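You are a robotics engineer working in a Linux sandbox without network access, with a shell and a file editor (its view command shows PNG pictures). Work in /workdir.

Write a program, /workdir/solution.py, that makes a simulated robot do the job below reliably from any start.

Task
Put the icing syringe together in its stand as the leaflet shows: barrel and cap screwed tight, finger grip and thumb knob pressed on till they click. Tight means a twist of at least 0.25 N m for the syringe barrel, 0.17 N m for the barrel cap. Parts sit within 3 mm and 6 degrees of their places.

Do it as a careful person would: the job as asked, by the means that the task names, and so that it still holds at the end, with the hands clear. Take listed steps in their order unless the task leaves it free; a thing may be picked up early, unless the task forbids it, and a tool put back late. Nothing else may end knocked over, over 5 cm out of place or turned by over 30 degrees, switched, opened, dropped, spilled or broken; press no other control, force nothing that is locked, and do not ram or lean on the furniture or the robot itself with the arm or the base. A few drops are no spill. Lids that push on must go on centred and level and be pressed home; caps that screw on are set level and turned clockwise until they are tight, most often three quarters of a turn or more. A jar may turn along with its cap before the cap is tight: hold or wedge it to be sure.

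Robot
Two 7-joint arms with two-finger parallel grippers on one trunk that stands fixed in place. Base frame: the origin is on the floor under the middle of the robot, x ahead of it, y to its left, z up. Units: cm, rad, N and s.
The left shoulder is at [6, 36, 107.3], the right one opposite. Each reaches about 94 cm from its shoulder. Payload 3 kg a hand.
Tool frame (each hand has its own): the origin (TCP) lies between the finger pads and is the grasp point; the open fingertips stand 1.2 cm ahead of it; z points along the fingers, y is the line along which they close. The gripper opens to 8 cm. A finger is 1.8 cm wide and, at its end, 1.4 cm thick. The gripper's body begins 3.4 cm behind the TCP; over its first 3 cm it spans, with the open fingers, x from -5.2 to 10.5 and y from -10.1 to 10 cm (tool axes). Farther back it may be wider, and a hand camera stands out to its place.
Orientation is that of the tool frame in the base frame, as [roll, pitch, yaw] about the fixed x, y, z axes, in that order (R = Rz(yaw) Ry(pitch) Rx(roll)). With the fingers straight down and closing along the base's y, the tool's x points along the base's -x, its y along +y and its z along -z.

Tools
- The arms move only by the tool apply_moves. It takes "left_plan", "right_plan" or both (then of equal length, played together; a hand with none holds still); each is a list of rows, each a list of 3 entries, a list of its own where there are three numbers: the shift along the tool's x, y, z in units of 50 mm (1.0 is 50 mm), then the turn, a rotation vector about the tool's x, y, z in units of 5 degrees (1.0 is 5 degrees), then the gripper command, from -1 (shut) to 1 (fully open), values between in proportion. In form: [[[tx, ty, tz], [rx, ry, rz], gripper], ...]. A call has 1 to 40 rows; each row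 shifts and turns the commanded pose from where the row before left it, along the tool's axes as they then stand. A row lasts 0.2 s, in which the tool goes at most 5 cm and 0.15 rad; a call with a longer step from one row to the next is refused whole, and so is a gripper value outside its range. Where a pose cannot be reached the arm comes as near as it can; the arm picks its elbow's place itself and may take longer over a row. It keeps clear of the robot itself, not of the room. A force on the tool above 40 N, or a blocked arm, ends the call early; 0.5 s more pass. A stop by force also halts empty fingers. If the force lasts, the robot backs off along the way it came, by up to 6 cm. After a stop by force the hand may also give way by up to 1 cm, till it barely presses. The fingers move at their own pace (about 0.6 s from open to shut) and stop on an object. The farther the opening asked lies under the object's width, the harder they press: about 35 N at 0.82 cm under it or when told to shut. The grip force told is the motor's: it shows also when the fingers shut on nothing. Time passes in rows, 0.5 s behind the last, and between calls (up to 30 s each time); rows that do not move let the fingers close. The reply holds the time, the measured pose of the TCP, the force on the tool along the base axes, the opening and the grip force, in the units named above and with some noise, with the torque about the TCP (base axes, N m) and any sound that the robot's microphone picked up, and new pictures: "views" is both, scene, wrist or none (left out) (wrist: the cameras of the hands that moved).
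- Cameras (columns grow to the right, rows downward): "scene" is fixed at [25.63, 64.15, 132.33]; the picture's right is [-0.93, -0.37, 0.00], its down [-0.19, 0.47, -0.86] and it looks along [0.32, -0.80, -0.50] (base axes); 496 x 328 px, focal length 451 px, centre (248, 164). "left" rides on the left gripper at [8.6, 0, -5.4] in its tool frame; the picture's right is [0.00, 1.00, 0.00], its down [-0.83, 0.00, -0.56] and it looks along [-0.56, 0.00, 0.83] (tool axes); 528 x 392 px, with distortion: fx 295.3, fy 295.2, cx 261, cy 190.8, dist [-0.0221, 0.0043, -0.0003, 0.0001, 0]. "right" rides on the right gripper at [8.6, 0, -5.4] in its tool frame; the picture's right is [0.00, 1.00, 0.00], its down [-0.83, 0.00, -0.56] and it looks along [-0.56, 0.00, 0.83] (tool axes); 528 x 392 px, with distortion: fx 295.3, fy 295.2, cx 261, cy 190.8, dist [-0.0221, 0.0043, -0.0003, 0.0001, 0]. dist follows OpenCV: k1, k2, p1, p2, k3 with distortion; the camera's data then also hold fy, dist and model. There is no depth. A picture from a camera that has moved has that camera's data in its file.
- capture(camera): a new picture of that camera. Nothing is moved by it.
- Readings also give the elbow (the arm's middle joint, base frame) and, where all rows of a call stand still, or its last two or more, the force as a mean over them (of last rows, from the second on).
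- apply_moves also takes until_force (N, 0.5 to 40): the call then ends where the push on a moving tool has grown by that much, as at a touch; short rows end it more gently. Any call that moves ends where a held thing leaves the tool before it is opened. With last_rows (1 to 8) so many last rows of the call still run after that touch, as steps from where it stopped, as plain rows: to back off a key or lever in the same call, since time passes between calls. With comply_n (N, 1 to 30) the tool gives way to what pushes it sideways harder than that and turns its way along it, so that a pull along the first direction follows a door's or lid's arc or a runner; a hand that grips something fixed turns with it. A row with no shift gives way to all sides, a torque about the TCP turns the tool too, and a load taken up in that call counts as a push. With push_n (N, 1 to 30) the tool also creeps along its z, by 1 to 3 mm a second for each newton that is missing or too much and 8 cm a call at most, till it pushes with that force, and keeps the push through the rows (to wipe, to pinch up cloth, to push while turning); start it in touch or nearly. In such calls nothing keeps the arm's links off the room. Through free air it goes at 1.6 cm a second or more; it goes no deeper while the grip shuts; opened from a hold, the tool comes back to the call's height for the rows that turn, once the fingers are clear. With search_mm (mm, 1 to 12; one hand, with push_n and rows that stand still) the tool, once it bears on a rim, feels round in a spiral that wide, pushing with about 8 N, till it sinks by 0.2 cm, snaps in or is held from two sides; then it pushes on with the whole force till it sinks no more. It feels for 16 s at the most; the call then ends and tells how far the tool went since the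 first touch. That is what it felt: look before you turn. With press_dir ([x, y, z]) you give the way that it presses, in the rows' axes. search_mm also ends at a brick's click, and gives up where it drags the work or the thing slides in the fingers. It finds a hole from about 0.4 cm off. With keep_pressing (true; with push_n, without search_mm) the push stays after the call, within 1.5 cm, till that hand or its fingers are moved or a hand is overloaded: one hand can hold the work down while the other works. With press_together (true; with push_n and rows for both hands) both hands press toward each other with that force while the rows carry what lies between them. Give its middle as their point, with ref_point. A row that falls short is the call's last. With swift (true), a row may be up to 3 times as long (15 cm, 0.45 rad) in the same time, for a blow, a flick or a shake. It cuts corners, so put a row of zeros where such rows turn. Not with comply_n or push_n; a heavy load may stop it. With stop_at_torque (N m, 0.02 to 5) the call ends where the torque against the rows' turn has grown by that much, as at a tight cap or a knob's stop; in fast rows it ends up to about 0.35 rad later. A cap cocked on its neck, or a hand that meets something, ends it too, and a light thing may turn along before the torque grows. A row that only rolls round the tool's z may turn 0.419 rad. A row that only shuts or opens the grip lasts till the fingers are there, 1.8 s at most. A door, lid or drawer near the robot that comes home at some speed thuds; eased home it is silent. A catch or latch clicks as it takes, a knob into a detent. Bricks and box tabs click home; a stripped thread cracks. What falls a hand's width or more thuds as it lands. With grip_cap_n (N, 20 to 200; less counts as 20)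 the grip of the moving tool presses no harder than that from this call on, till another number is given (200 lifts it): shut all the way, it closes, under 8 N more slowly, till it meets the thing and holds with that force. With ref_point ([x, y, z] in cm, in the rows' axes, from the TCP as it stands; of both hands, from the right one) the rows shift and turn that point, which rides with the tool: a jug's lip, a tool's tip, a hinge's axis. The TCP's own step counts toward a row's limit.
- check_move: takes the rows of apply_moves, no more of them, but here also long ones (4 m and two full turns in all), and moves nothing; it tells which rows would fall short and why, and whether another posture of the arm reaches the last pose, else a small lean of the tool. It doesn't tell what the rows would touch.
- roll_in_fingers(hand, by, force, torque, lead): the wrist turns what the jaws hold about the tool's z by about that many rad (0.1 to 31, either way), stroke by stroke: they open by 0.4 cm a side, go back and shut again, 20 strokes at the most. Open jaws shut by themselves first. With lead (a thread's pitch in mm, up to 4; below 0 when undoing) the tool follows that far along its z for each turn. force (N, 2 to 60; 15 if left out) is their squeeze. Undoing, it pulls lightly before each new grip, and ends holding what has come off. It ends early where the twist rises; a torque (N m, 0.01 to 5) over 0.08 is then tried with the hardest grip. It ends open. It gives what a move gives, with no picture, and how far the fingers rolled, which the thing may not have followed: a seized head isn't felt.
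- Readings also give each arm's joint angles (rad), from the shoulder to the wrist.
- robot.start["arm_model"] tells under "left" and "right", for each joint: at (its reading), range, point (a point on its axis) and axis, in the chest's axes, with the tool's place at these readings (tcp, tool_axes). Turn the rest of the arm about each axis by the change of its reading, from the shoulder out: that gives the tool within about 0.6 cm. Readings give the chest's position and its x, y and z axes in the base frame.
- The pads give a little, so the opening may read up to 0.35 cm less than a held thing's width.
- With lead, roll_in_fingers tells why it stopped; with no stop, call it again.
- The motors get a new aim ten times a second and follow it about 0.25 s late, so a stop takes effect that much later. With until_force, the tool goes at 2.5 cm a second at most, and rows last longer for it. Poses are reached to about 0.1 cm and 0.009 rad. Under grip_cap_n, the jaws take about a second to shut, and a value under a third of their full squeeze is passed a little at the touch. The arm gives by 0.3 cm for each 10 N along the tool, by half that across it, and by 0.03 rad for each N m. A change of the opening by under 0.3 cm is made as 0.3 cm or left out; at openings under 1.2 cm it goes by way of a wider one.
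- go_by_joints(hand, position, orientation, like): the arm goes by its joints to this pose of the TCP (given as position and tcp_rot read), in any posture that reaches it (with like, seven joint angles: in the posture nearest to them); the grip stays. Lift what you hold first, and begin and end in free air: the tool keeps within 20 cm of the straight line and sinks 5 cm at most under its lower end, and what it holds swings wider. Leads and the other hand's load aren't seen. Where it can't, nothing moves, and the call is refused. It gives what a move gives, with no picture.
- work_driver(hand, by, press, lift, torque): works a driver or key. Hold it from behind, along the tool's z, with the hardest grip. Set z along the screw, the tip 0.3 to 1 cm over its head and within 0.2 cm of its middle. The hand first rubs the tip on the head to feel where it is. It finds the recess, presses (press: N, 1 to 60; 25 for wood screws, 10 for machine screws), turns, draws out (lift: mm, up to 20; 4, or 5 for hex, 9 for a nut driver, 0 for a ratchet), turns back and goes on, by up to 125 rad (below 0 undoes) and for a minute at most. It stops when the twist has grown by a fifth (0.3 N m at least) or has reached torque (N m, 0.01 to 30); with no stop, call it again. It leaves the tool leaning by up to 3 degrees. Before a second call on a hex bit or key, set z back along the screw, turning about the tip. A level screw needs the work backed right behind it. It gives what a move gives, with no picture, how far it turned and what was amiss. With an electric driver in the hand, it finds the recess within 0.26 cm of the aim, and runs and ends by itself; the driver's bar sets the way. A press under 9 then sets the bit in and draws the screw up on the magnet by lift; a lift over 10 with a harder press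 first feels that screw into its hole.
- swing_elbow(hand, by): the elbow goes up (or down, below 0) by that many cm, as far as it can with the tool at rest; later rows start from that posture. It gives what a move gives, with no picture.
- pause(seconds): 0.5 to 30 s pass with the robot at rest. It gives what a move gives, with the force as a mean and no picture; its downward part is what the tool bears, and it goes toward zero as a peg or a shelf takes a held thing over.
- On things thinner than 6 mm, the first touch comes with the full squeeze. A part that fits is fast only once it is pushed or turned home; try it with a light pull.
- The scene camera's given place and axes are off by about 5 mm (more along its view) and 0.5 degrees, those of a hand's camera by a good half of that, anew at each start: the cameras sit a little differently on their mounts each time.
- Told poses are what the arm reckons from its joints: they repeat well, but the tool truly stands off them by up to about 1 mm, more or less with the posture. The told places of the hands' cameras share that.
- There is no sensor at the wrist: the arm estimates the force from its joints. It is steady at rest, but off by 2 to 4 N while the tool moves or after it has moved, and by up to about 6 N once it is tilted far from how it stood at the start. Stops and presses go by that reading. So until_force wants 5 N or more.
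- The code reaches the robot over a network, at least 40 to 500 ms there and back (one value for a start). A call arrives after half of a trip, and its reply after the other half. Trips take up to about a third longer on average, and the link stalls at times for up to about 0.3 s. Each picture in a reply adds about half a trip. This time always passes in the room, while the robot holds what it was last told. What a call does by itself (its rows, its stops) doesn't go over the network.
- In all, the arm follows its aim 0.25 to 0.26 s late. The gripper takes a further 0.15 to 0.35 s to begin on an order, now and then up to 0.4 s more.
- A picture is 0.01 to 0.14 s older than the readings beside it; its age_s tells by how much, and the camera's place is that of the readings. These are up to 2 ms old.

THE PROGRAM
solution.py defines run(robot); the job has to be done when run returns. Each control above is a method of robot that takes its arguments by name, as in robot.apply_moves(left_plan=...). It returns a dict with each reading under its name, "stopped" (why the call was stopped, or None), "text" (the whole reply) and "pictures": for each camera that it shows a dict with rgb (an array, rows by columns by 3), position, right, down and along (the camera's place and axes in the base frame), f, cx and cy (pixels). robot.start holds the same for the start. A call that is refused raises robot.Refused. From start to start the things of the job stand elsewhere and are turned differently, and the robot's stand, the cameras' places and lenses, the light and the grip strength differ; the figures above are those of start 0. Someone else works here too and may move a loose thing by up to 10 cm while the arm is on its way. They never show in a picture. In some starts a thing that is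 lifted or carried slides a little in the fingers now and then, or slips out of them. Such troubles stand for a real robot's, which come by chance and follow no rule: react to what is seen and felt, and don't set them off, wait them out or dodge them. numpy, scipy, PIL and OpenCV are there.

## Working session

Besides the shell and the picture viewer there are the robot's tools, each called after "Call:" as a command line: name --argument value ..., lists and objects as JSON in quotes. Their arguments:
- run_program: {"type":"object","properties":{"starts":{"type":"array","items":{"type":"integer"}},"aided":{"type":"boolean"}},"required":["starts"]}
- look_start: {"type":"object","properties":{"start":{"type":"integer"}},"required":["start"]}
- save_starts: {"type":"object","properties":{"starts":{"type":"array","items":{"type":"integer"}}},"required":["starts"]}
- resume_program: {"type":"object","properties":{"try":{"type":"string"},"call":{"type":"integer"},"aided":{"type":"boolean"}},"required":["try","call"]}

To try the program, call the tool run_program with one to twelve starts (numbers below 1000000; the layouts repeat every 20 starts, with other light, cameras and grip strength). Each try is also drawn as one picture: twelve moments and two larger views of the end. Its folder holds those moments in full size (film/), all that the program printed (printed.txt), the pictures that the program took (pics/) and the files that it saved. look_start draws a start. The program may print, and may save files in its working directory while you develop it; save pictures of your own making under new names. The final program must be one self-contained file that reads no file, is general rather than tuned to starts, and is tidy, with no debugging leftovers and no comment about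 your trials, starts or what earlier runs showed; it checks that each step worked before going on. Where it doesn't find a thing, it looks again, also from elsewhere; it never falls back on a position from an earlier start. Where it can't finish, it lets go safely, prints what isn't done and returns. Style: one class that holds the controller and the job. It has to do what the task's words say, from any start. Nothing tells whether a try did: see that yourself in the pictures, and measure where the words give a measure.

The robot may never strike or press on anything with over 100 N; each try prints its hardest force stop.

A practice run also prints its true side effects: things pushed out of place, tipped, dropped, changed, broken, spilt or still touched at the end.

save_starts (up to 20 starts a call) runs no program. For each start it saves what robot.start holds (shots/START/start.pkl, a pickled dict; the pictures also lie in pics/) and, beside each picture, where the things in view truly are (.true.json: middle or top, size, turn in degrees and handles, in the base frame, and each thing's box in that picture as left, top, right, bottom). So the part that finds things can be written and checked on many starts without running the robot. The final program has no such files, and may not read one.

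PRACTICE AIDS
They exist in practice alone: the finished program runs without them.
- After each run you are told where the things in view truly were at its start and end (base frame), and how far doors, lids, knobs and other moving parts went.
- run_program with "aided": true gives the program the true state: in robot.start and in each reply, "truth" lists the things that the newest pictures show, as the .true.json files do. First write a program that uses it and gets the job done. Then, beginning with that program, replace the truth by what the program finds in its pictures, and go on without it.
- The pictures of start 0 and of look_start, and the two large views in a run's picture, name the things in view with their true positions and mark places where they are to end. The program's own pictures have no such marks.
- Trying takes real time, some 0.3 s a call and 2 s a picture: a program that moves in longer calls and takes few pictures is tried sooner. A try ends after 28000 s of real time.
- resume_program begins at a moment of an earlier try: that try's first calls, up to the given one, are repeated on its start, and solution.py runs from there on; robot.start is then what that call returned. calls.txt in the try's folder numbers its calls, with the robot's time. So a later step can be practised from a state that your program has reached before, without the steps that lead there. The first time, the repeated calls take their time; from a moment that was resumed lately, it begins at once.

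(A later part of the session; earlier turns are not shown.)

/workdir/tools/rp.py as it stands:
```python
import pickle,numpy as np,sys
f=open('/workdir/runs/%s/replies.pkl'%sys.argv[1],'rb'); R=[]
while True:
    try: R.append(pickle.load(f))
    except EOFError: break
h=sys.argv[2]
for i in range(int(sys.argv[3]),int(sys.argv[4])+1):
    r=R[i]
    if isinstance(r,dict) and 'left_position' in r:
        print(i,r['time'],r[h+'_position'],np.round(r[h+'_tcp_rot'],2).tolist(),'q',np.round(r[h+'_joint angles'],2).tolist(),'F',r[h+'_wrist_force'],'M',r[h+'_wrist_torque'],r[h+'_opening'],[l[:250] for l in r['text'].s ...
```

View /workdir/view/a.png

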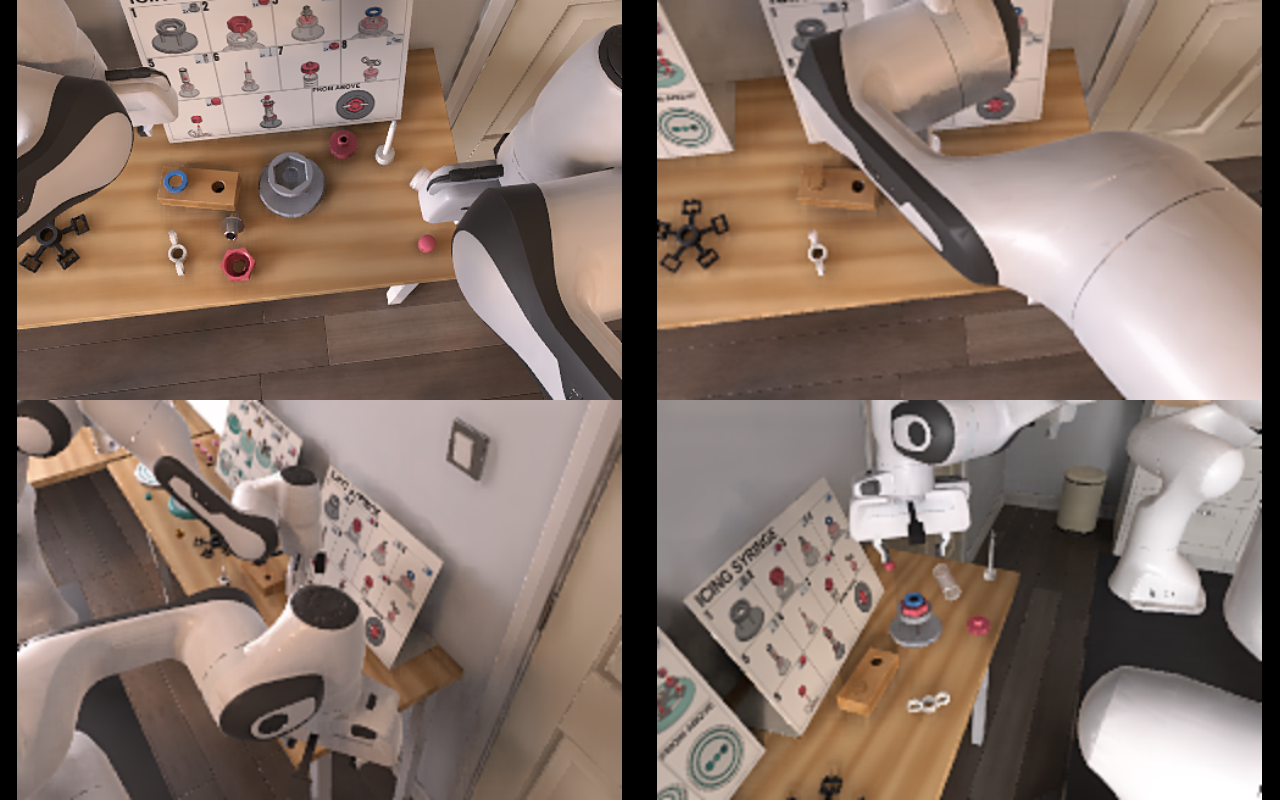

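```bash
cd /workdir && sed -n 128,205p runs/022_start10/log.txt | grep -v picture | cut -c1-260
```

```text
  height_over_seat 0.77 
  #168 t240 {'push_n': 27} [59.64, 2.34, 90.6] F [-5.9, -5.9, 26.7] op 3.99 29.8  
> screw_barrel t240 cpu43 #168 right
 #169 t241 {'push_n': 14} [59.63, 2.33, 90.6] F [-2.6, -3.0, 13.4] op 3.99 29.6  
 #170 t245 {'push_n': 14} [59.78, 2.17, 90.45] F [0.8, -5.5, 12.2] op 3.99 29.7  
 twist [-0.01, 0.15] {'barrel': 0, 'cap': 0}
 #178 t256 {'grip_cap_n': 32} [59.76, 2.22, 90.46] F [0.4, -1.1, 0.7] op 3.88 29.5  
 #179 t257 {'push_n': 14} [59.75, 2.28, 90.44] F [-2.6, -4.0, 13.6] op 3.88 29.7  
 #180 t261 {'push_n': 14} [59.75, 2.27, 90.21] F [-2.0, -2.5, 13.2] op 3.88 29.6  
 twist [0.06, 0.23] {'barrel': np.float64(201.71596178649597), 'cap': 0}
 #186 t270 {'grip_cap_n': 32} [59.73, 2.26, 90.24] F [0.5, -1.4, -0.6] op 3.99 29.3  
 #187 t272 {'push_n': 14} [59.76, 2.31, 90.23] F [-2.9, -4.7, 12.9] op 3.99 29.4  
 #188 t276 {'push_n': 14} [59.73, 2.3, 90.02] F [-3.0, -5.0, 13.4] op 3.99 29.6  
 twist [0.02, 0.21] {'barrel': np.float64(452.7062939542428), 'cap': 0}
 #194 t284 {'grip_cap_n': 32} [59.68, 2.29, 89.98] F [0.8, -0.7, 0.2] op 3.92 29.4  
 #195 t286 {'push_n': 14} [59.7, 2.3, 89.97] F [-1.6, -2.1, 12.8] op 3.92 29.5  
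 #196 t289 {'push_n': 14} [59.74, 2.27, 89.86] F [-4.4, -6.0, 12.5] op 3.92 29.7  
 twist [0.02, 0.11] {'barrel': np.float64(703.1809641063719), 'cap': 0}
 #202 t296 {'grip_cap_n': 32} [59.74, 2.24, 89.88] F [0.9, -1.6, 1.6] op 3.99 29.1  
 #203 t298 {'push_n': 18} [59.78, 2.29, 89.86] F [-4.0, -5.1, 17.9] op 3.99 29.5  
 #204 t300 {'push_n': 18} [59.78, 2.31, 89.85] F [-3.0, -4.4, 18.0] op 3.99 29.6  
 twist [0.03, 0.01] {'barrel': np.float64(872.6966978065157), 'cap': 0}
 #209 t306 {'grip_cap_n': 32} [59.75, 2.25, 88.92] F [0.2, -1.9, 1.1] op 3.99 29.5  
 #210 t307 {'push_n': 18} [59.77, 2.3, 88.92] F [-5.0, -6.2, 18.2] op 3.99 29.7  
 #211 t309 {'push_n': 18} [59.99, 2.33, 88.8] F [0.5, -3.2, 15.8] op 3.85 24.8  
 twist [0.2, 0.12] {'barrel': np.float64(897.6966978065157), 'cap': 0}
 #218 t317 {'grip_cap_n': 32} [59.95, 2.32, 89.85] F [0.9, -1.2, 1.3] op 3.85 29.4  
 #219 t319 {'push_n': 18} [59.99, 2.36, 89.84] F [-3.6, -4.9, 17.5] op 3.85 29.4  
 #220 t320 {'push_n': 18} [60.25, 2.22, 89.72] F [4.7, -6.1, 17.1] op 3.95 33.4  
 twist [0.51, 0.12] {'barrel': np.float64(922.6966978065157), 'cap': 0}
 #227 t328 {'grip_cap_n': 32} [60.3, 2.23, 89.82] F [1.2, -1.5, -0.8] op 3.95 29.6  
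 #228 t330 {'push_n': 18} [60.33, 2.24, 89.82] F [-2.5, -6.3, 17.5] op 3.95 29.7  
 #229 t331 {'push_n': 18} [60.53, 1.97, 89.8] F [0.4, -8.6, 21.6] op 3.85 25.5  
 twist [0.33, 0.02] {'barrel': np.float64(947.6966978065157), 'cap': 0}
 #236 t339 {'grip_cap_n': 32} [60.51, 1.9, 89.83] F [0.8, 0.0, -0.1] op 3.85 29.1  
 #237 t341 {'push_n': 18} [60.56, 1.94, 89.82] F [-4.7, -4.4, 18.4] op 3.85 30.0  
 #238 t343 {'push_n': 18} [60.7, 1.76, 89.17] F [0.3, -2.4, 1.0] op 0.66 0.0 stopped in row 6 (right hand): the held thing left the tool; the commanded pose is now the measured one 
 !! twist RuntimeError('the turn was stopped')
> draw_back t343 cpu44 #238 right
> screw_barrel t345 cpu44 #239 right
 > reach_over barrel t345 cpu44 #239 right
  track True stand at [59.59, 2.4, 82.48] tilt 0.1 yaw 89.5 m 0.59 sh 1.00 | true [59.6, 2.4, 77.2] t0 y-91 (0.1s)
  #248 t355 {'until_force': 7} [59.53, 2.35, 90.61] F [-0.5, -1.7, 0.1] op 5.18 0.1  
 #251 t359 {'grip_cap_n': 32} [59.5, 2.33, 89.97] F [0.8, -2.2, 1.2] op 3.88 29.4  
 #252 t361 {'push_n': 18} [59.62, 2.35, 89.93] F [-0.8, -6.1, 18.0] op 3.88 28.8  
 #253 t363 {'push_n': 18} [59.66, 2.41, 89.65] F [0.5, -2.8, 15.3] op 3.92 29.8  
 twist [0.27, 0.28] {'barrel': np.float64(957.6966978065157), 'cap': 0}
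 #259 t370 {'grip_cap_n': 32} [59.67, 2.39, 89.94] F [-0.4, -1.5, -0.1] op 3.92 28.7  
 #260 t372 {'push_n': 18} [59.75, 2.46, 89.94] F [-4.7, -5.0, 17.8] op 3.88 29.6  
 #261 t373 {'push_n': 18} [59.86, 2.42, 89.57] F [-0.1, -3.3, 15.5] op 3.95 31.5  
 twist [0.44, 0.37] {'barrel': np.float64(982.6966978065157), 'cap': 0}
 #268 t382 {'grip_cap_n': 32} [59.9, 2.43, 89.9] F [0.3, -1.2, -0.1] op 3.95 29.3  
 #269 t383 {'push_n': 18} [59.98, 2.46, 89.91] F [-4.5, -4.8, 18.0] op 3.95 29.1  
 #270 t384 {'push_n': 18} [60.1, 2.4, 89.76] F [2.1, -3.5, 15.0] op 3.88 26.2  
 twist [0.16, 0.15] {'barrel': np.float64(1007.6966978065157), 'cap': 0}
 #276 t392 {'grip_cap_n': 32} [60.08, 2.36, 89.86] F [0.8, -1.0, 0.9] op 3.85 28.5  
 #277 t393 {'push_n': 18} [60.13, 2.4, 89.86] F [-3.3, -3.7, 18.9] op 3.85 28.8  
 #278 t395 {'push_n': 18} [60.5, 2.05, 89.7] F [4.1, -8.7, 17.7] op 3.81 27.2  
 twist [0.38, 0.16] {'barrel': np.float64(1017.6966978065157), 'cap': 0}
 #284 t402 {'grip_cap_n': 32} [60.54, 2.06, 89.82] F [1.1, -0.3, -0.3] op 3.85 29.6  
 #285 t404 {'push_n': 18} [60.62, 2.06, 89.8] F [-3.9, -4.7, 18.0] op 3.85 29.7  
 #286 t405 {'push_n': 18} [60.64, 1.87, 89.66] F [-2.3, -8.0, 16.6] op 3.81 28.8  
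 twist [0.36, 0.14] {'barrel': np.float64(1042.6966978065157), 'cap': 0}
> confirm barrel t410 cpu44 #290 right
 track True stand at [59.58, 2.42, 82.39] tilt 0.1 yaw 87.6 m 0.64 sh 1.00 | true [59.6, 2.4, 77.2] t0 y-92 (0.1s)
 is_home True [-0.07, 0.05, -0.09] barrel at [59.51, 2.46, 85.78] tilt 0.9 yaw -151.7 m 0.42 sh 0.91 | true [59.6, 2.4, 85.9] t0 y-78
mounted barrel ([59.6, 2.4, 85.9], 0, [80.9, 90.9])
> mount plunger t414 cpu46 #296 right
 > pick plunger t414 cpu46 #296 right
  plan right kind 0 slant 0 op 2.2 cost 0.0 rest None (0.4s)
  track True plunger at [56.35, -10.31, 80.75] tilt 0.0 yaw -2.0 m 0.69 sh 1.00 | true [56.4, -10.3, 80.7] t0 y36 (0.1s)
  #304 t425 {'until_force': 7} [56.41, -10.32, 85.75] F [1.0, 0.2, 2.2] op 2.2 0.1  
```

```bash
cd /workdir && sed -n 135,178p runs/022_start5/log.txt | grep -v picture | cut -c1-200; sed -n 245,330p runs/022_start5/log.txt | grep -v picture | cut -c1-200
```

```text
  track True barrel at [53.57, -17.0, 79.02] tilt 0.1 yaw 13.4 m 0.57 sh 1.00 | true [53.6, -17.1, 79.0] t0 y0 (0.1s)
  #202 t301 {'until_force': 7} [53.57, -17.0, 83.03] F [0.1, 0.0, 2.0] op 5.18 0.1  
  #203 t303 {'grip_cap_n': 32} [53.59, -16.98, 83.0] F [-0.4, 0.1, 1.9] op 3.99 35.5  
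 > insert barrel t304 cpu51 #204 left
  hold change [0.0, 0.0, 0.0] [0.0, 0.0, 0.0] m0 0.51 max 0.51 barrel at [63.95, -7.98, 90.07] tilt 0.1 yaw 44.9 m 1.00 sh 0.00 | true [64.0, -8.0, 90.1] t0 y32
  track True stand at [63.96, -7.95, 78.37] tilt 0.1 yaw 90.0 m 0.68 sh 0.78 | true [64.0, -8.0, 77.2] t0 y-90 (0.1s)
  #212 t315 {'until_force': 6} [63.98, -7.92, 90.66] F [1.8, 1.8, 0.7] op 3.99 34.9 stopped in row 7 (left hand): touch 
  height_over_seat 0.81 
  height_over_seat 0.81 
  #213 t318 {'push_n': 27} [63.99, -7.97, 90.64] F [-2.8, 5.5, 24.9] op 3.99 34.3  
> screw_barrel t318 cpu53 #213 left
 #214 t320 {'push_n': 14} [63.99, -7.96, 90.64] F [-0.6, 1.1, 12.4] op 3.99 35.3  
 #215 t323 {'push_n': 14} [63.96, -7.99, 90.51] F [1.4, -0.9, 12.6] op 3.99 35.3  
 twist [0.03, 0.13] {'barrel': 0, 'cap': 0}
 #221 t334 {'grip_cap_n': 32} [63.96, -8.02, 90.45] F [-0.1, 0.5, 1.1] op 3.99 34.9  
 #222 t335 {'push_n': 14} [63.98, -8.05, 90.44] F [-3.8, 3.4, 13.3] op 3.99 34.4  
 #223 t340 {'push_n': 14} [64.04, -8.1, 90.24] F [-0.1, 0.8, 14.9] op 3.99 34.6  
 twist [0.04, 0.2] {'barrel': np.float64(183.88551520202478), 'cap': 0}
 #229 t350 {'grip_cap_n': 32} [64.06, -8.1, 90.2] F [-1.7, -0.7, 0.6] op 3.88 34.9  
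 #230 t351 {'push_n': 14} [64.1, -8.1, 90.19] F [-5.2, 2.8, 13.9] op 3.88 35.3  
 #231 t356 {'push_n': 14} [64.08, -8.09, 89.98] F [-3.6, 3.0, 12.9] op 3.88 35.0  
 twist [0.03, 0.21] {'barrel': np.float64(440.5939661651771), 'cap': 0}
 #238 t366 {'grip_cap_n': 32} [64.09, -8.12, 90.02] F [-0.4, -0.3, 1.3] op 3.92 34.7  
 #239 t367 {'push_n': 14} [64.12, -8.16, 90.02] F [-4.3, 3.1, 15.3] op 3.92 34.9  
 #240 t370 {'push_n': 14} [64.05, -8.12, 89.91] F [-3.9, 5.7, 10.1] op 3.92 34.7  
 twist [0.06, 0.11] {'barrel': np.float64(695.9846141995286), 'cap': 0}
 #246 t379 {'grip_cap_n': 32} [64.04, -8.14, 89.86] F [0.1, 0.2, -0.8] op 3.99 34.8  
 #247 t381 {'push_n': 18} [64.07, -8.14, 89.87] F [-4.5, 5.1, 18.7] op 3.99 35.0  
 #248 t383 {'push_n': 18} [64.04, -8.12, 89.85] F [-7.1, 2.8, 16.1] op 3.99 35.4  
 twist [0.06, 0.02] {'barrel': np.float64(874.5989176863498), 'cap': 0}
 #253 t389 {'grip_cap_n': 32} [64.02, -8.08, 88.89] F [0.1, -0.6, 2.7] op 3.99 35.3  
 #254 t391 {'push_n': 18} [64.03, -8.08, 88.88] F [-4.5, 3.8, 18.8] op 3.99 35.4  
 #255 t393 {'push_n': 18} [64.29, -8.03, 88.83] F [-1.9, 3.1, 16.6] op 3.88 34.9  
 twist [0.19, 0.05] {'barrel': np.float64(899.5989176863498), 'cap': 0}
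 #261 t401 {'grip_cap_n': 32} [64.28, -8.02, 89.86] F [1.8, 1.7, 2.0] op 3.85 34.8  
 #262 t403 {'push_n': 18} [64.32, -8.02, 89.85] F [-2.2, 5.8, 18.0] op 3.85 34.6  
 #263 t405 {'push_n': 18} [64.45, -8.07, 89.69] F [-2.9, 1.0, 17.3] op 3.92 35.2  
 twist [0.52, 0.16] {'barrel': np.float64(924.5989176863498), 'cap': 0}
 #269 t412 {'grip_cap_n': 32} [64.48, -8.06, 89.81] F [-2.4, -1.5, 2.7] op 3.92 35.6  
 #270 t414 {'push_n': 18} [64.5, -8.11, 89.8] F [-5.6, 3.3, 18.9] op 3.92 34.7  
 #271 t416 {'push_n': 18} [64.55, -8.18, 89.71] F [-0.9, -0.8, 16.7] op 3.95 34.3  
  hold change [0.0, 0.0, 0.0] [0.0, 0.0, 0.0] m0 0.33 max 0.34 cap at [64.02, -8.05, 102.95] tilt 0.3 yaw 171.9 m 1.00 sh 0.00 | true [64.0, -8.0, 102.9] t0 y85
  track True stand at [64.12, -8.0, 85.21] tilt 0.2 yaw 82.2 m 0.63 sh 1.00 | true [64.2, -8.0, 77.2] t0 y-97 (0.2s)
  rod_tip [64.11, -8.05] 
  #359 t551 {'until_force': 6} [64.09, -8.03, 93.93] F [2.1, 1.4, 2.3] op 1.85 34.9 stopped in row 18 (right hand): touch 
  height_over_seat 0.87 
  height_over_seat 0.87 
> screw_cap t551 cpu61 #359 right
 #360 t553 {'push_n': 7} [64.12, -8.0, 93.92] F [1.6, 0.7, 5.8] op 1.85 35.1  
 #361 t557 {'push_n': 7} [64.15, -7.97, 93.68] F [2.5, -0.7, 5.7] op 1.85 35.3  
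 twist [0.05, 0.24] {'barrel': np.float64(959.5989176863498), 'cap': 0}
 #369 t568 {'grip_cap_n': 200} [64.08, -7.91, 93.54] F [1.6, 0.1, 1.3] op 1.89 35.2  
 #370 t570 {'push_n': 7} [64.12, -7.91, 93.54] F [0.5, -0.8, 6.6] op 1.89 35.1  
 #371 t574 {'push_n': 7} [64.2, -8.0, 93.32] F [1.4, -0.8, 4.4] op 1.89 34.9  
 twist [0.02, 0.22] {'barrel': np.float64(959.5989176863498), 'cap': np.float64(234.48914766797907)}
 #377 t583 {'grip_cap_n': 200} [64.16, -7.98, 93.31] F [1.1, 0.2, 0.1] op 1.89 34.8  
 #378 t585 {'push_n': 7} [64.19, -7.96, 93.31] F [-0.5, -0.7, 7.3] op 1.89 35.0  
 #379 t589 {'push_n': 7} [64.26, -7.99, 93.08] F [0.4, -1.2, 6.8] op 1.85 35.1  
 twist [0.02, 0.23] {'barrel': np.float64(959.5989176863498), 'cap': np.float64(488.5161561499192)}
 #385 t598 {'grip_cap_n': 200} [64.2, -8.01, 93.07] F [1.7, 0.5, 1.1] op 1.89 34.9  
 #386 t600 {'push_n': 7} [64.22, -8.0, 93.07] F [0.0, -0.3, 6.7] op 1.89 35.4  
 #387 t603 {'push_n': 7} [64.25, -8.03, 92.88] F [-0.9, -0.8, 7.4] op 1.93 34.5  
 twist [0.23, 0.19] {'barrel': np.float64(959.5989176863498), 'cap': np.float64(742.9442350884508)}
 #394 t612 {'grip_cap_n': 200} [64.24, -8.05, 92.97] F [-0.3, 2.0, 1.2] op 1.89 34.9  
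 #395 t614 {'push_n': 7} [64.29, -8.0, 92.98] F [-2.1, 1.4, 8.5] op 1.85 34.8  
 #396 t617 {'push_n': 7} [64.31, -7.99, 92.83] F [0.6, 0.8, 6.1] op 1.85 35.6  
 twist [0.28, 0.15] {'barrel': np.float64(959.5989176863498), 'cap': np.float64(928.7319701703099)}
 track True stand at [64.09, -8.04, 85.17] tilt 0.1 yaw 81.2 m 0.72 sh 1.00 | true [64.2, -8.0, 77.2] t0 y-97 (0.2s)
 #410 t638 {'until_force': 7} [63.95, -7.88, 90.57] F [1.3, -2.8, 1.2] op 6.16 0.0  
 #412 t640 {'grip_cap_n': 20} [63.98, -7.75, 90.61] F [1.7, -1.8, 2.4] op 4.93 17.5  
 #413 t643 {'push_n': 12} [64.03, -7.69, 90.57] F [2.4, -2.4, 11.2] op 4.93 20.7  
 #414 t645 {'push_n': 12} [64.16, -7.82, 90.46] F [1.3, -4.0, 10.4] op 4.9 17.8  
 twist [0.28, 0.11] {'barrel': np.float64(959.5989176863498), 'cap': np.float64(968.7319701703099)}
 #420 t653 {'grip_cap_n': 20} [64.01, -7.8, 90.61] F [1.0, -1.0, 2.5] op 4.93 17.1  
 #421 t655 {'push_n': 12} [64.03, -7.79, 90.58] F [3.1, -0.7, 13.3] op 4.93 17.2  
 #422 t657 {'push_n': 12} [64.13, -7.83, 90.44] F [2.6, -3.8, 10.1] op 4.9 18.5  
 twist [0.22, 0.14] {'barrel': np.float64(959.5989176863498), 'cap': np.float64(983.7319701703099)}
 #428 t666 {'grip_cap_n': 20} [63.93, -7.74, 90.6] F [-0.6, -1.8, 1.8] op 4.93 17.6  
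 #429 t668 {'push_n': 12} [64.01, -7.69, 90.55] F [-0.3, -1.5, 11.9] op 4.93 17.4  
 #430 t670 {'push_n': 12} [64.14, -7.72, 90.33] F [0.2, -0.7, 7.7] op 4.9 19.0  
 twist [0.19, 0.22] {'barrel': np.float64(959.5989176863498), 'cap': np.float64(998.7319701703099)}
 #436 t678 {'grip_cap_n': 20} [63.99, -7.8, 90.64] F [0.8, -2.2, 2.1] op 4.93 17.5  
 #437 t680 {'push_n': 12} [64.04, -7.78, 90.58] F [1.4, -2.3, 12.4] op 4.93 16.9  
 #438 t682 {'push_n': 12} [64.06, -7.51, 90.45] F [1.5, 2.6, 11.4] op 4.93 17.0  
 twist [0.31, 0.13] {'barrel': np.float64(959.5989176863498), 'cap': np.float64(1013.7319701703099)}
 #444 t691 {'grip_cap_n': 20} [63.91, -7.83, 90.61] F [1.1, -3.0, 0.8] op 4.93 21.2  
 #445 t692 {'push_n': 12} [64.02, -7.78, 90.53] F [1.2, -2.3, 12.3] op 4.93 20.2  
 #446 t694 {'push_n': 12} [64.05, -7.51, 90.41] F [1.4, 1.5, 10.7] op 4.93 20.9  
 twist [0.26, 0.12] {'barrel': np.float64(959.5989176863498), 'cap': np.float64(1028.73197017031)}
> confirm cap t700 cpu62 #450 right
 track True stand at [64.12, -8.07, 85.17] tilt 0.1 yaw 81.7 m 0.65 sh 1.00 | true [64.2, -8.0, 77.2] t0 y-98 (0.2s)
 is_home True [-0.02, 0.02, 0.06] cap at [64.11, -8.05, 91.14] tilt 0.2 yaw 169.6 m 0.65 sh 0.82 | true [64.2, -8.0, 91.1] t0 y-96
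mounted cap ([64.2, -8.0, 91.1], 0, [89.7, 92.5])
> mount grip t708 cpu64 #456 right
 > pick grip t708 cpu64 #456 right
  plan right kind 0 slant 0 op 4.2 cost 0.4 rest None (0.1s)
  track True grip at [53.89, 12.15, 75.43] tilt 0.0 yaw 9.5 m 0.79 sh 1.00 | true [54.0, 12.1, 75.3] t0 y10 (0.0s)
  #464 t720 {'until_force': 7} [53.97, 12.17, 75.81] F [0.9, 0.1, 0.8] op 4.17 0.1  
  #465 t722 {'grip_cap_n': 200} [53.96, 12.14, 75.79] F [0.4, 0.4, 0.4] op 2.9 34.7  
 > insert grip t724 cpu64 #466 right
  hold change [0.0, 0.0, 0.0] [0.0, 0.0, 0.0] m0 0.45 max 0.45 grip at [64.22, -8.13, 100.06] tilt 0.2 yaw -98.2 m 1.00 sh 0.00 | true [64.2, -8.2, 100.0] t0 y-98
  track True stand at [64.1, -8.0, 85.16] tilt 0.2 yaw 81.9 m 0.65 sh 0.89 | true [64.2, -8.0, 77.2] t0 y-98 (0.1s)
  #475 t738 {'until_force': 6} [64.15, -8.03, 93.23] F [1.0, 0.4, 2.0] op 2.9 34.5 stopped in row 15 (right hand): touch 
  height_over_seat 0.25 
  height_over_seat 0.25 
  #476 t740 {'until_force': 28} [64.18, -8.01, 92.81] F [0.2, 0.6, 2.5] op 2.9 35.1 stopped in row 7 (right hand): touch ['heard: snap']
> confirm grip t743 cpu65 #478 right
 track True stand at [64.08, -8.1, 85.21] tilt 0.2 yaw 82.3 m 0.70 sh 1.00 | true [64.2, -8.0, 77.2] t0 y-98 (0.2s)
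 is_home True [-0.04, -0.02, 0.13] grip at [64.06, -8.11, 92.75] tilt 0.2 yaw -97.9 m 0.78 sh 0.89 | true [64.2, -8.1, 92.7] t0 y-98
mounted grip ([64.2, -8.1, 92.7], 0, [91.3, 94.0])
> mount knob t749 cpu78 #484 right
 > pick knob t749 cpu78 #484 right
  plan right kind 0 slant 0 op 4.0 cost 0.1 rest None (0.2s)
```

```bash
cd /workdir && python tools/rp.py 022_start10 right 194 222 t | cut -c1-330; grep -n -A40 'screw_cap' runs/022_start10/log.txt | grep -e twist -e grip_cap | cut -c1-150
```

```text
194 284.1 [59.68, 2.29, 89.98] [3.14, 0.0, -1.04] q [0.28, 0.57, 0.38, 1.77, -0.26, 0.86, -1.32] F [0.8, -0.7, 0.2] M [0.03, 0.01, 0.14] 3.92 ["right joints allow a turn about the tool's z of: [4.014, -2.618]"]
195 285.7 [59.7, 2.3, 89.97] [3.14, 0.0, -1.04] q [0.28, 0.57, 0.38, 1.76, -0.26, 0.86, -1.32] F [-1.6, -2.1, 12.8] M [-0.08, 0.18, 0.18] 3.92 ["right joints allow a turn about the tool's z of: [4.014, -2.618]"]
196 288.8 [59.74, 2.27, 89.86] [-3.14, 0.0, 2.28] q [0.74, 0.54, -0.14, 1.77, 0.09, 0.84, 1.42] F [-4.4, -6.0, 12.5] M [0.19, 0.11, 0.15] 3.92 ["right joints allow a turn about the tool's z of: [1.047, -5.585]"]
197 289.9 [59.74, 2.27, 89.86] [-3.14, 0.0, 2.28] q [0.74, 0.54, -0.14, 1.77, 0.09, 0.84, 1.42] F [-4.1, -5.8, 12.3] M [0.18, 0.11, 0.15] 3.92 []
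198 291.3 [59.75, 2.24, 89.86] [3.14, 0.0, 2.28] q [0.74, 0.54, -0.14, 1.77, 0.09, 0.84, 1.42] F [-0.7, -2.8, -0.2] M [0.3, 0.03, 0.13] 5.11 ["right joints allow a turn about the tool's z of: [1.047, -5.585]"]
199 292.3 [59.75, 2.24, 89.87] [3.14, 0.0, 2.28] q [0.74, 0.54, -0.14, 1.77, 0.09, 0.84, 1.42] F [-0.5, -2.7, -0.2] M [0.29, 0.03, 0.13] 5.11 []
200 293.9 [59.71, 2.21, 89.16] [3.14, 0.0, -2.12] q [0.44, 0.56, 0.2, 1.78, -0.14, 0.82, -0.31] F [0.5, -1.9, 0.6] M [-0.01, 0.04, 0.04] 5.11 ["right joints allow a turn about the tool's z of: [2.967, -3.665]"]
201 294.9 [59.74, 2.23, 89.88] [3.14, 0.0, -2.13] q [0.44, 0.55, 0.2, 1.77, -0.14, 0.84, -0.31] F [1.0, -1.6, 1.9] M [-0.05, 0.03, -0.06] 5.11 ["right joints allow a turn about the tool's z of: [2.967, -3.665]"]
202 296.4 [59.74, 2.24, 89.88] [3.14, 0.0, -2.13] q [0.44, 0.55, 0.2, 1.77, -0.14, 0.84, -0.31] F [0.9, -1.6, 1.6] M [-0.08, -0.01, -0.04] 3.99 ["right joints allow a turn about the tool's z of: [2.967, -3.665]"]
203 298.0 [59.78, 2.29, 89.86] [3.14, 0.0, -2.13] q [0.44, 0.55, 0.2, 1.77, -0.14, 0.84, -0.31] F [-4.0, -5.1, 17.9] M [-0.19, 0.2, -0.08] 3.99 ["right joints allow a turn about the tool's z of: [2.967, -3.665]"]
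204 299.8 [59.78, 2.31, 89.85] [-3.14, 0.0, -2.56] q [0.51, 0.54, 0.13, 1.77, -0.09, 0.83, 0.09] F [-3.0, -4.4, 18.0] M [-0.12, 0.17, 0.04] 3.99 ["right joints allow a turn about the tool's z of: [2.443, -4.189]"]
205 300.9 [59.79, 2.31, 89.85] [-3.14, 0.0, -2.56] q [0.51, 0.54, 0.13, 1.77, -0.09, 0.83, 0.09] F [-3.0, -4.3, 17.3] M [-0.09, 0.17, 0.01] 3.99 []
206 302.2 [59.75, 2.31, 89.84] [-3.14, 0.0, -2.56] q [0.51, 0.54, 0.13, 1.78, -0.09, 0.83, 0.09] F [1.0, -1.8, 0.9] M [0.0, 0.11, -0.03] 5.11 ["right joints allow a turn about the tool's z of: [2.443, -4.189]"]
207 303.3 [59.75, 2.31, 89.85] [-3.14, 0.0, -2.56] q [0.51, 0.54, 0.13, 1.78, -0.09, 0.83, 0.09] F [1.0, -1.7, 1.0] M [-0.03, 0.1, -0.02] 5.11 []
208 304.3 [59.76, 2.29, 88.9] [3.14, -0.01, -2.56] q [0.5, 0.56, 0.13, 1.76, -0.09, 0.83, 0.09] F [0.3, -1.9, 1.5] M [0.02, 0.11, 0.05] 5.11 ["right joints allow a turn about the tool's z of: [2.443, -4.189]"]
209 305.7 [59.75, 2.25, 88.92] [3.14, -0.01, -2.56] q [0.5, 0.56, 0.13, 1.77, -0.09, 0.83, 0.1] F [0.2, -1.9, 1.1] M [0.02, 0.07, 0.0] 3.99 ["right joints allow a turn about the tool's z of: [2.443, -4.189]"]
210 307.2 [59.77, 2.3, 88.92] [3.14, -0.01, -2.57] q [0.51, 0.56, 0.13, 1.76, -0.09, 0.83, 0.1] F [-5.0, -6.2, 18.2] M [-0.14, 0.21, -0.04] 3.99 ["right joints allow a turn about the tool's z of: [2.443, -4.189]"]
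211 309.0 [59.99, 2.33, 88.8] [-3.14, 0.0, -2.99] q [0.57, 0.56, 0.05, 1.76, -0.04, 0.82, 0.49] F [0.5, -3.2, 15.8] M [0.05, -0.26, 0.35] 3.85 ["right joints allow a turn about the tool's z of: [2.094, -4.538]"]
212 310.1 [59.99, 2.33, 88.8] [-3.14, 0.0, -2.99] q [0.57, 0.56, 0.05, 1.76, -0.04, 0.82, 0.49] F [0.6, -2.9, 15.2] M [0.03, -0.25, 0.29] 3.85 []
213 311.7 [59.99, 2.33, 88.8] [-3.14, 0.0, -2.99] q [0.57, 0.56, 0.05, 1.77, -0.04, 0.82, 0.49] F [0.3, -2.3, 1.6] M [0.12, -0.16, 0.08] 5.14 ["right joints allow a turn about the tool's z of: [2.094, -4.538]"]
214 312.7 [59.99, 2.33, 88.8] [-3.14, 0.0, -2.99] q [0.57, 0.56, 0.05, 1.77, -0.04, 0.82, 0.49] F [0.2, -2.2, 1.6] M [0.11, -0.16, 0.09] 5.14 []
215 313.7 [59.77, 2.29, 89.01] [-3.14, -0.01, -3.0] q [0.57, 0.55, 0.05, 1.77, -0.03, 0.83, 0.5] F [1.8, -1.9, 2.7] M [0.19, 0.1, -0.11] 5.14 ["right joints allow a turn about the tool's z of: [2.094, -4.538]"]
216 314.7 [60.06, 2.28, 89.93] [3.14, -0.0, -2.99] q [0.57, 0.54, 0.05, 1.76, -0.03, 0.84, 0.48] F [0.4, -1.6, 1.3] M [0.06, 0.01, 0.04] 5.14 ["right joints allow a turn about the tool's z of: [2.094, -4.538]"]
217 315.7 [59.94, 2.34, 89.86] [-3.14, 0.0, -2.99] q [0.58, 0.54, 0.05, 1.76, -0.04, 0.84, 0.49] F [0.8, -1.1, 1.4] M [0.13, 0.11, 0.06] 5.14 ["right joints allow a turn about the tool's z of: [2.094, -4.538]"]
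218 317.1 [59.95, 2.32, 89.85] [-3.14, 0.0, -2.99] q [0.57, 0.54, 0.05, 1.76, -0.04, 0.84, 0.49] F [0.9, -1.2, 1.3] M [0.13, 0.11, 0.06] 3.85 ["right joints allow a turn about the tool's z of: [2.094, -4.538]"]
219 318.6 [59.99, 2.36, 89.84] [-3.14, 0.0, -2.99] q [0.57, 0.55, 0.05, 1.76, -0.04, 0.84, 0.49] F [-3.6, -4.9, 17.5] M [-0.04, 0.28, 0.1] 3.85 ["right joints allow a turn about the tool's z of: [2.094, -4.538]"]
220 320.4 [60.25, 2.22, 89.72] [-3.14, 0.01, 2.88] q [0.64, 0.55, -0.03, 1.76, 0.01, 0.83, 0.87] F [4.7, -6.1, 17.1] M [-0.06, 0.35, 0.54] 3.95 ["right joints allow a turn about the tool's z of: [1.571, -5.061]"]
221 321.5 [60.23, 2.23, 89.73] [-3.14, 0.01, 2.87] q [0.64, 0.55, -0.03, 1.76, 0.01, 0.84, 0.88] F [4.5, -5.1, 17.0] M [-0.11, 0.4, 0.45] 3.95 []
222 322.9 [60.23, 2.22, 89.72] [-3.14, 0.01, 2.87] q [0.64, 0.55, -0.03, 1.76, 0.01, 0.83, 0.88] F [1.1, -0.5, 0.3] M [-0.03, 0.23, -0.08] 5.14 ["right joints allow a turn about the tool's z of: [1.571, -5.061]"]
242- twist [0.03, 0.13] {'barrel': np.float64(1052.6966978065157), 'cap': 0}
243- #351 t496 {'grip_cap_n': 200} [59.6, 2.34, 93.59] F [0.7, -1.1, 1.8] op 1.85 36.7  
246- twist [-0.01, 0.22] {'barrel': np.float64(1052.6966978065157), 'cap': np.float64(182.68230383225003)}
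247- #360 t512 {'grip_cap_n': 200} [59.66, 2.34, 93.38] F [-0.1, 0.4, 0.2] op 1.89 37.5  
250- twist [0.04, 0.23] {'barrel': np.float64(1052.6966978065157), 'cap': np.float64(433.4892895055549)}
251- #370 t528 {'grip_cap_n': 200} [59.66, 2.31, 93.14] F [0.0, -0.5, 2.1] op 1.89 37.3  
254- twist [0.21, 0.2] {'barrel': np.float64(1052.6966978065157), 'cap': np.float64(684.468162517399)}
255- #378 t541 {'grip_cap_n': 200} [59.7, 2.44, 92.84] F [1.2, 0.8, 0.0] op 1.89 36.7  
258- twist [0.24, 0.06] {'barrel': np.float64(1052.6966978065157), 'cap': np.float64(922.8419640363651)}
263- #396 t565 {'grip_cap_n': 20} [59.4, 2.33, 90.66] F [0.8, 0.3, 4.9] op 4.9 18.3  
266- twist [0.38, 0.11] {'barrel': np.float64(1052.6966978065157), 'cap': np.float64(962.8419640363651)}
267- #403 t575 {'grip_cap_n': 20} [59.36, 2.33, 90.32] F [2.0, 0.0, 5.1] op 4.93 18.5  
270- twist [0.52, 0.1] {'barrel': np.float64(1052.6966978065157), 'cap': np.float64(977.8419640363651)}
```

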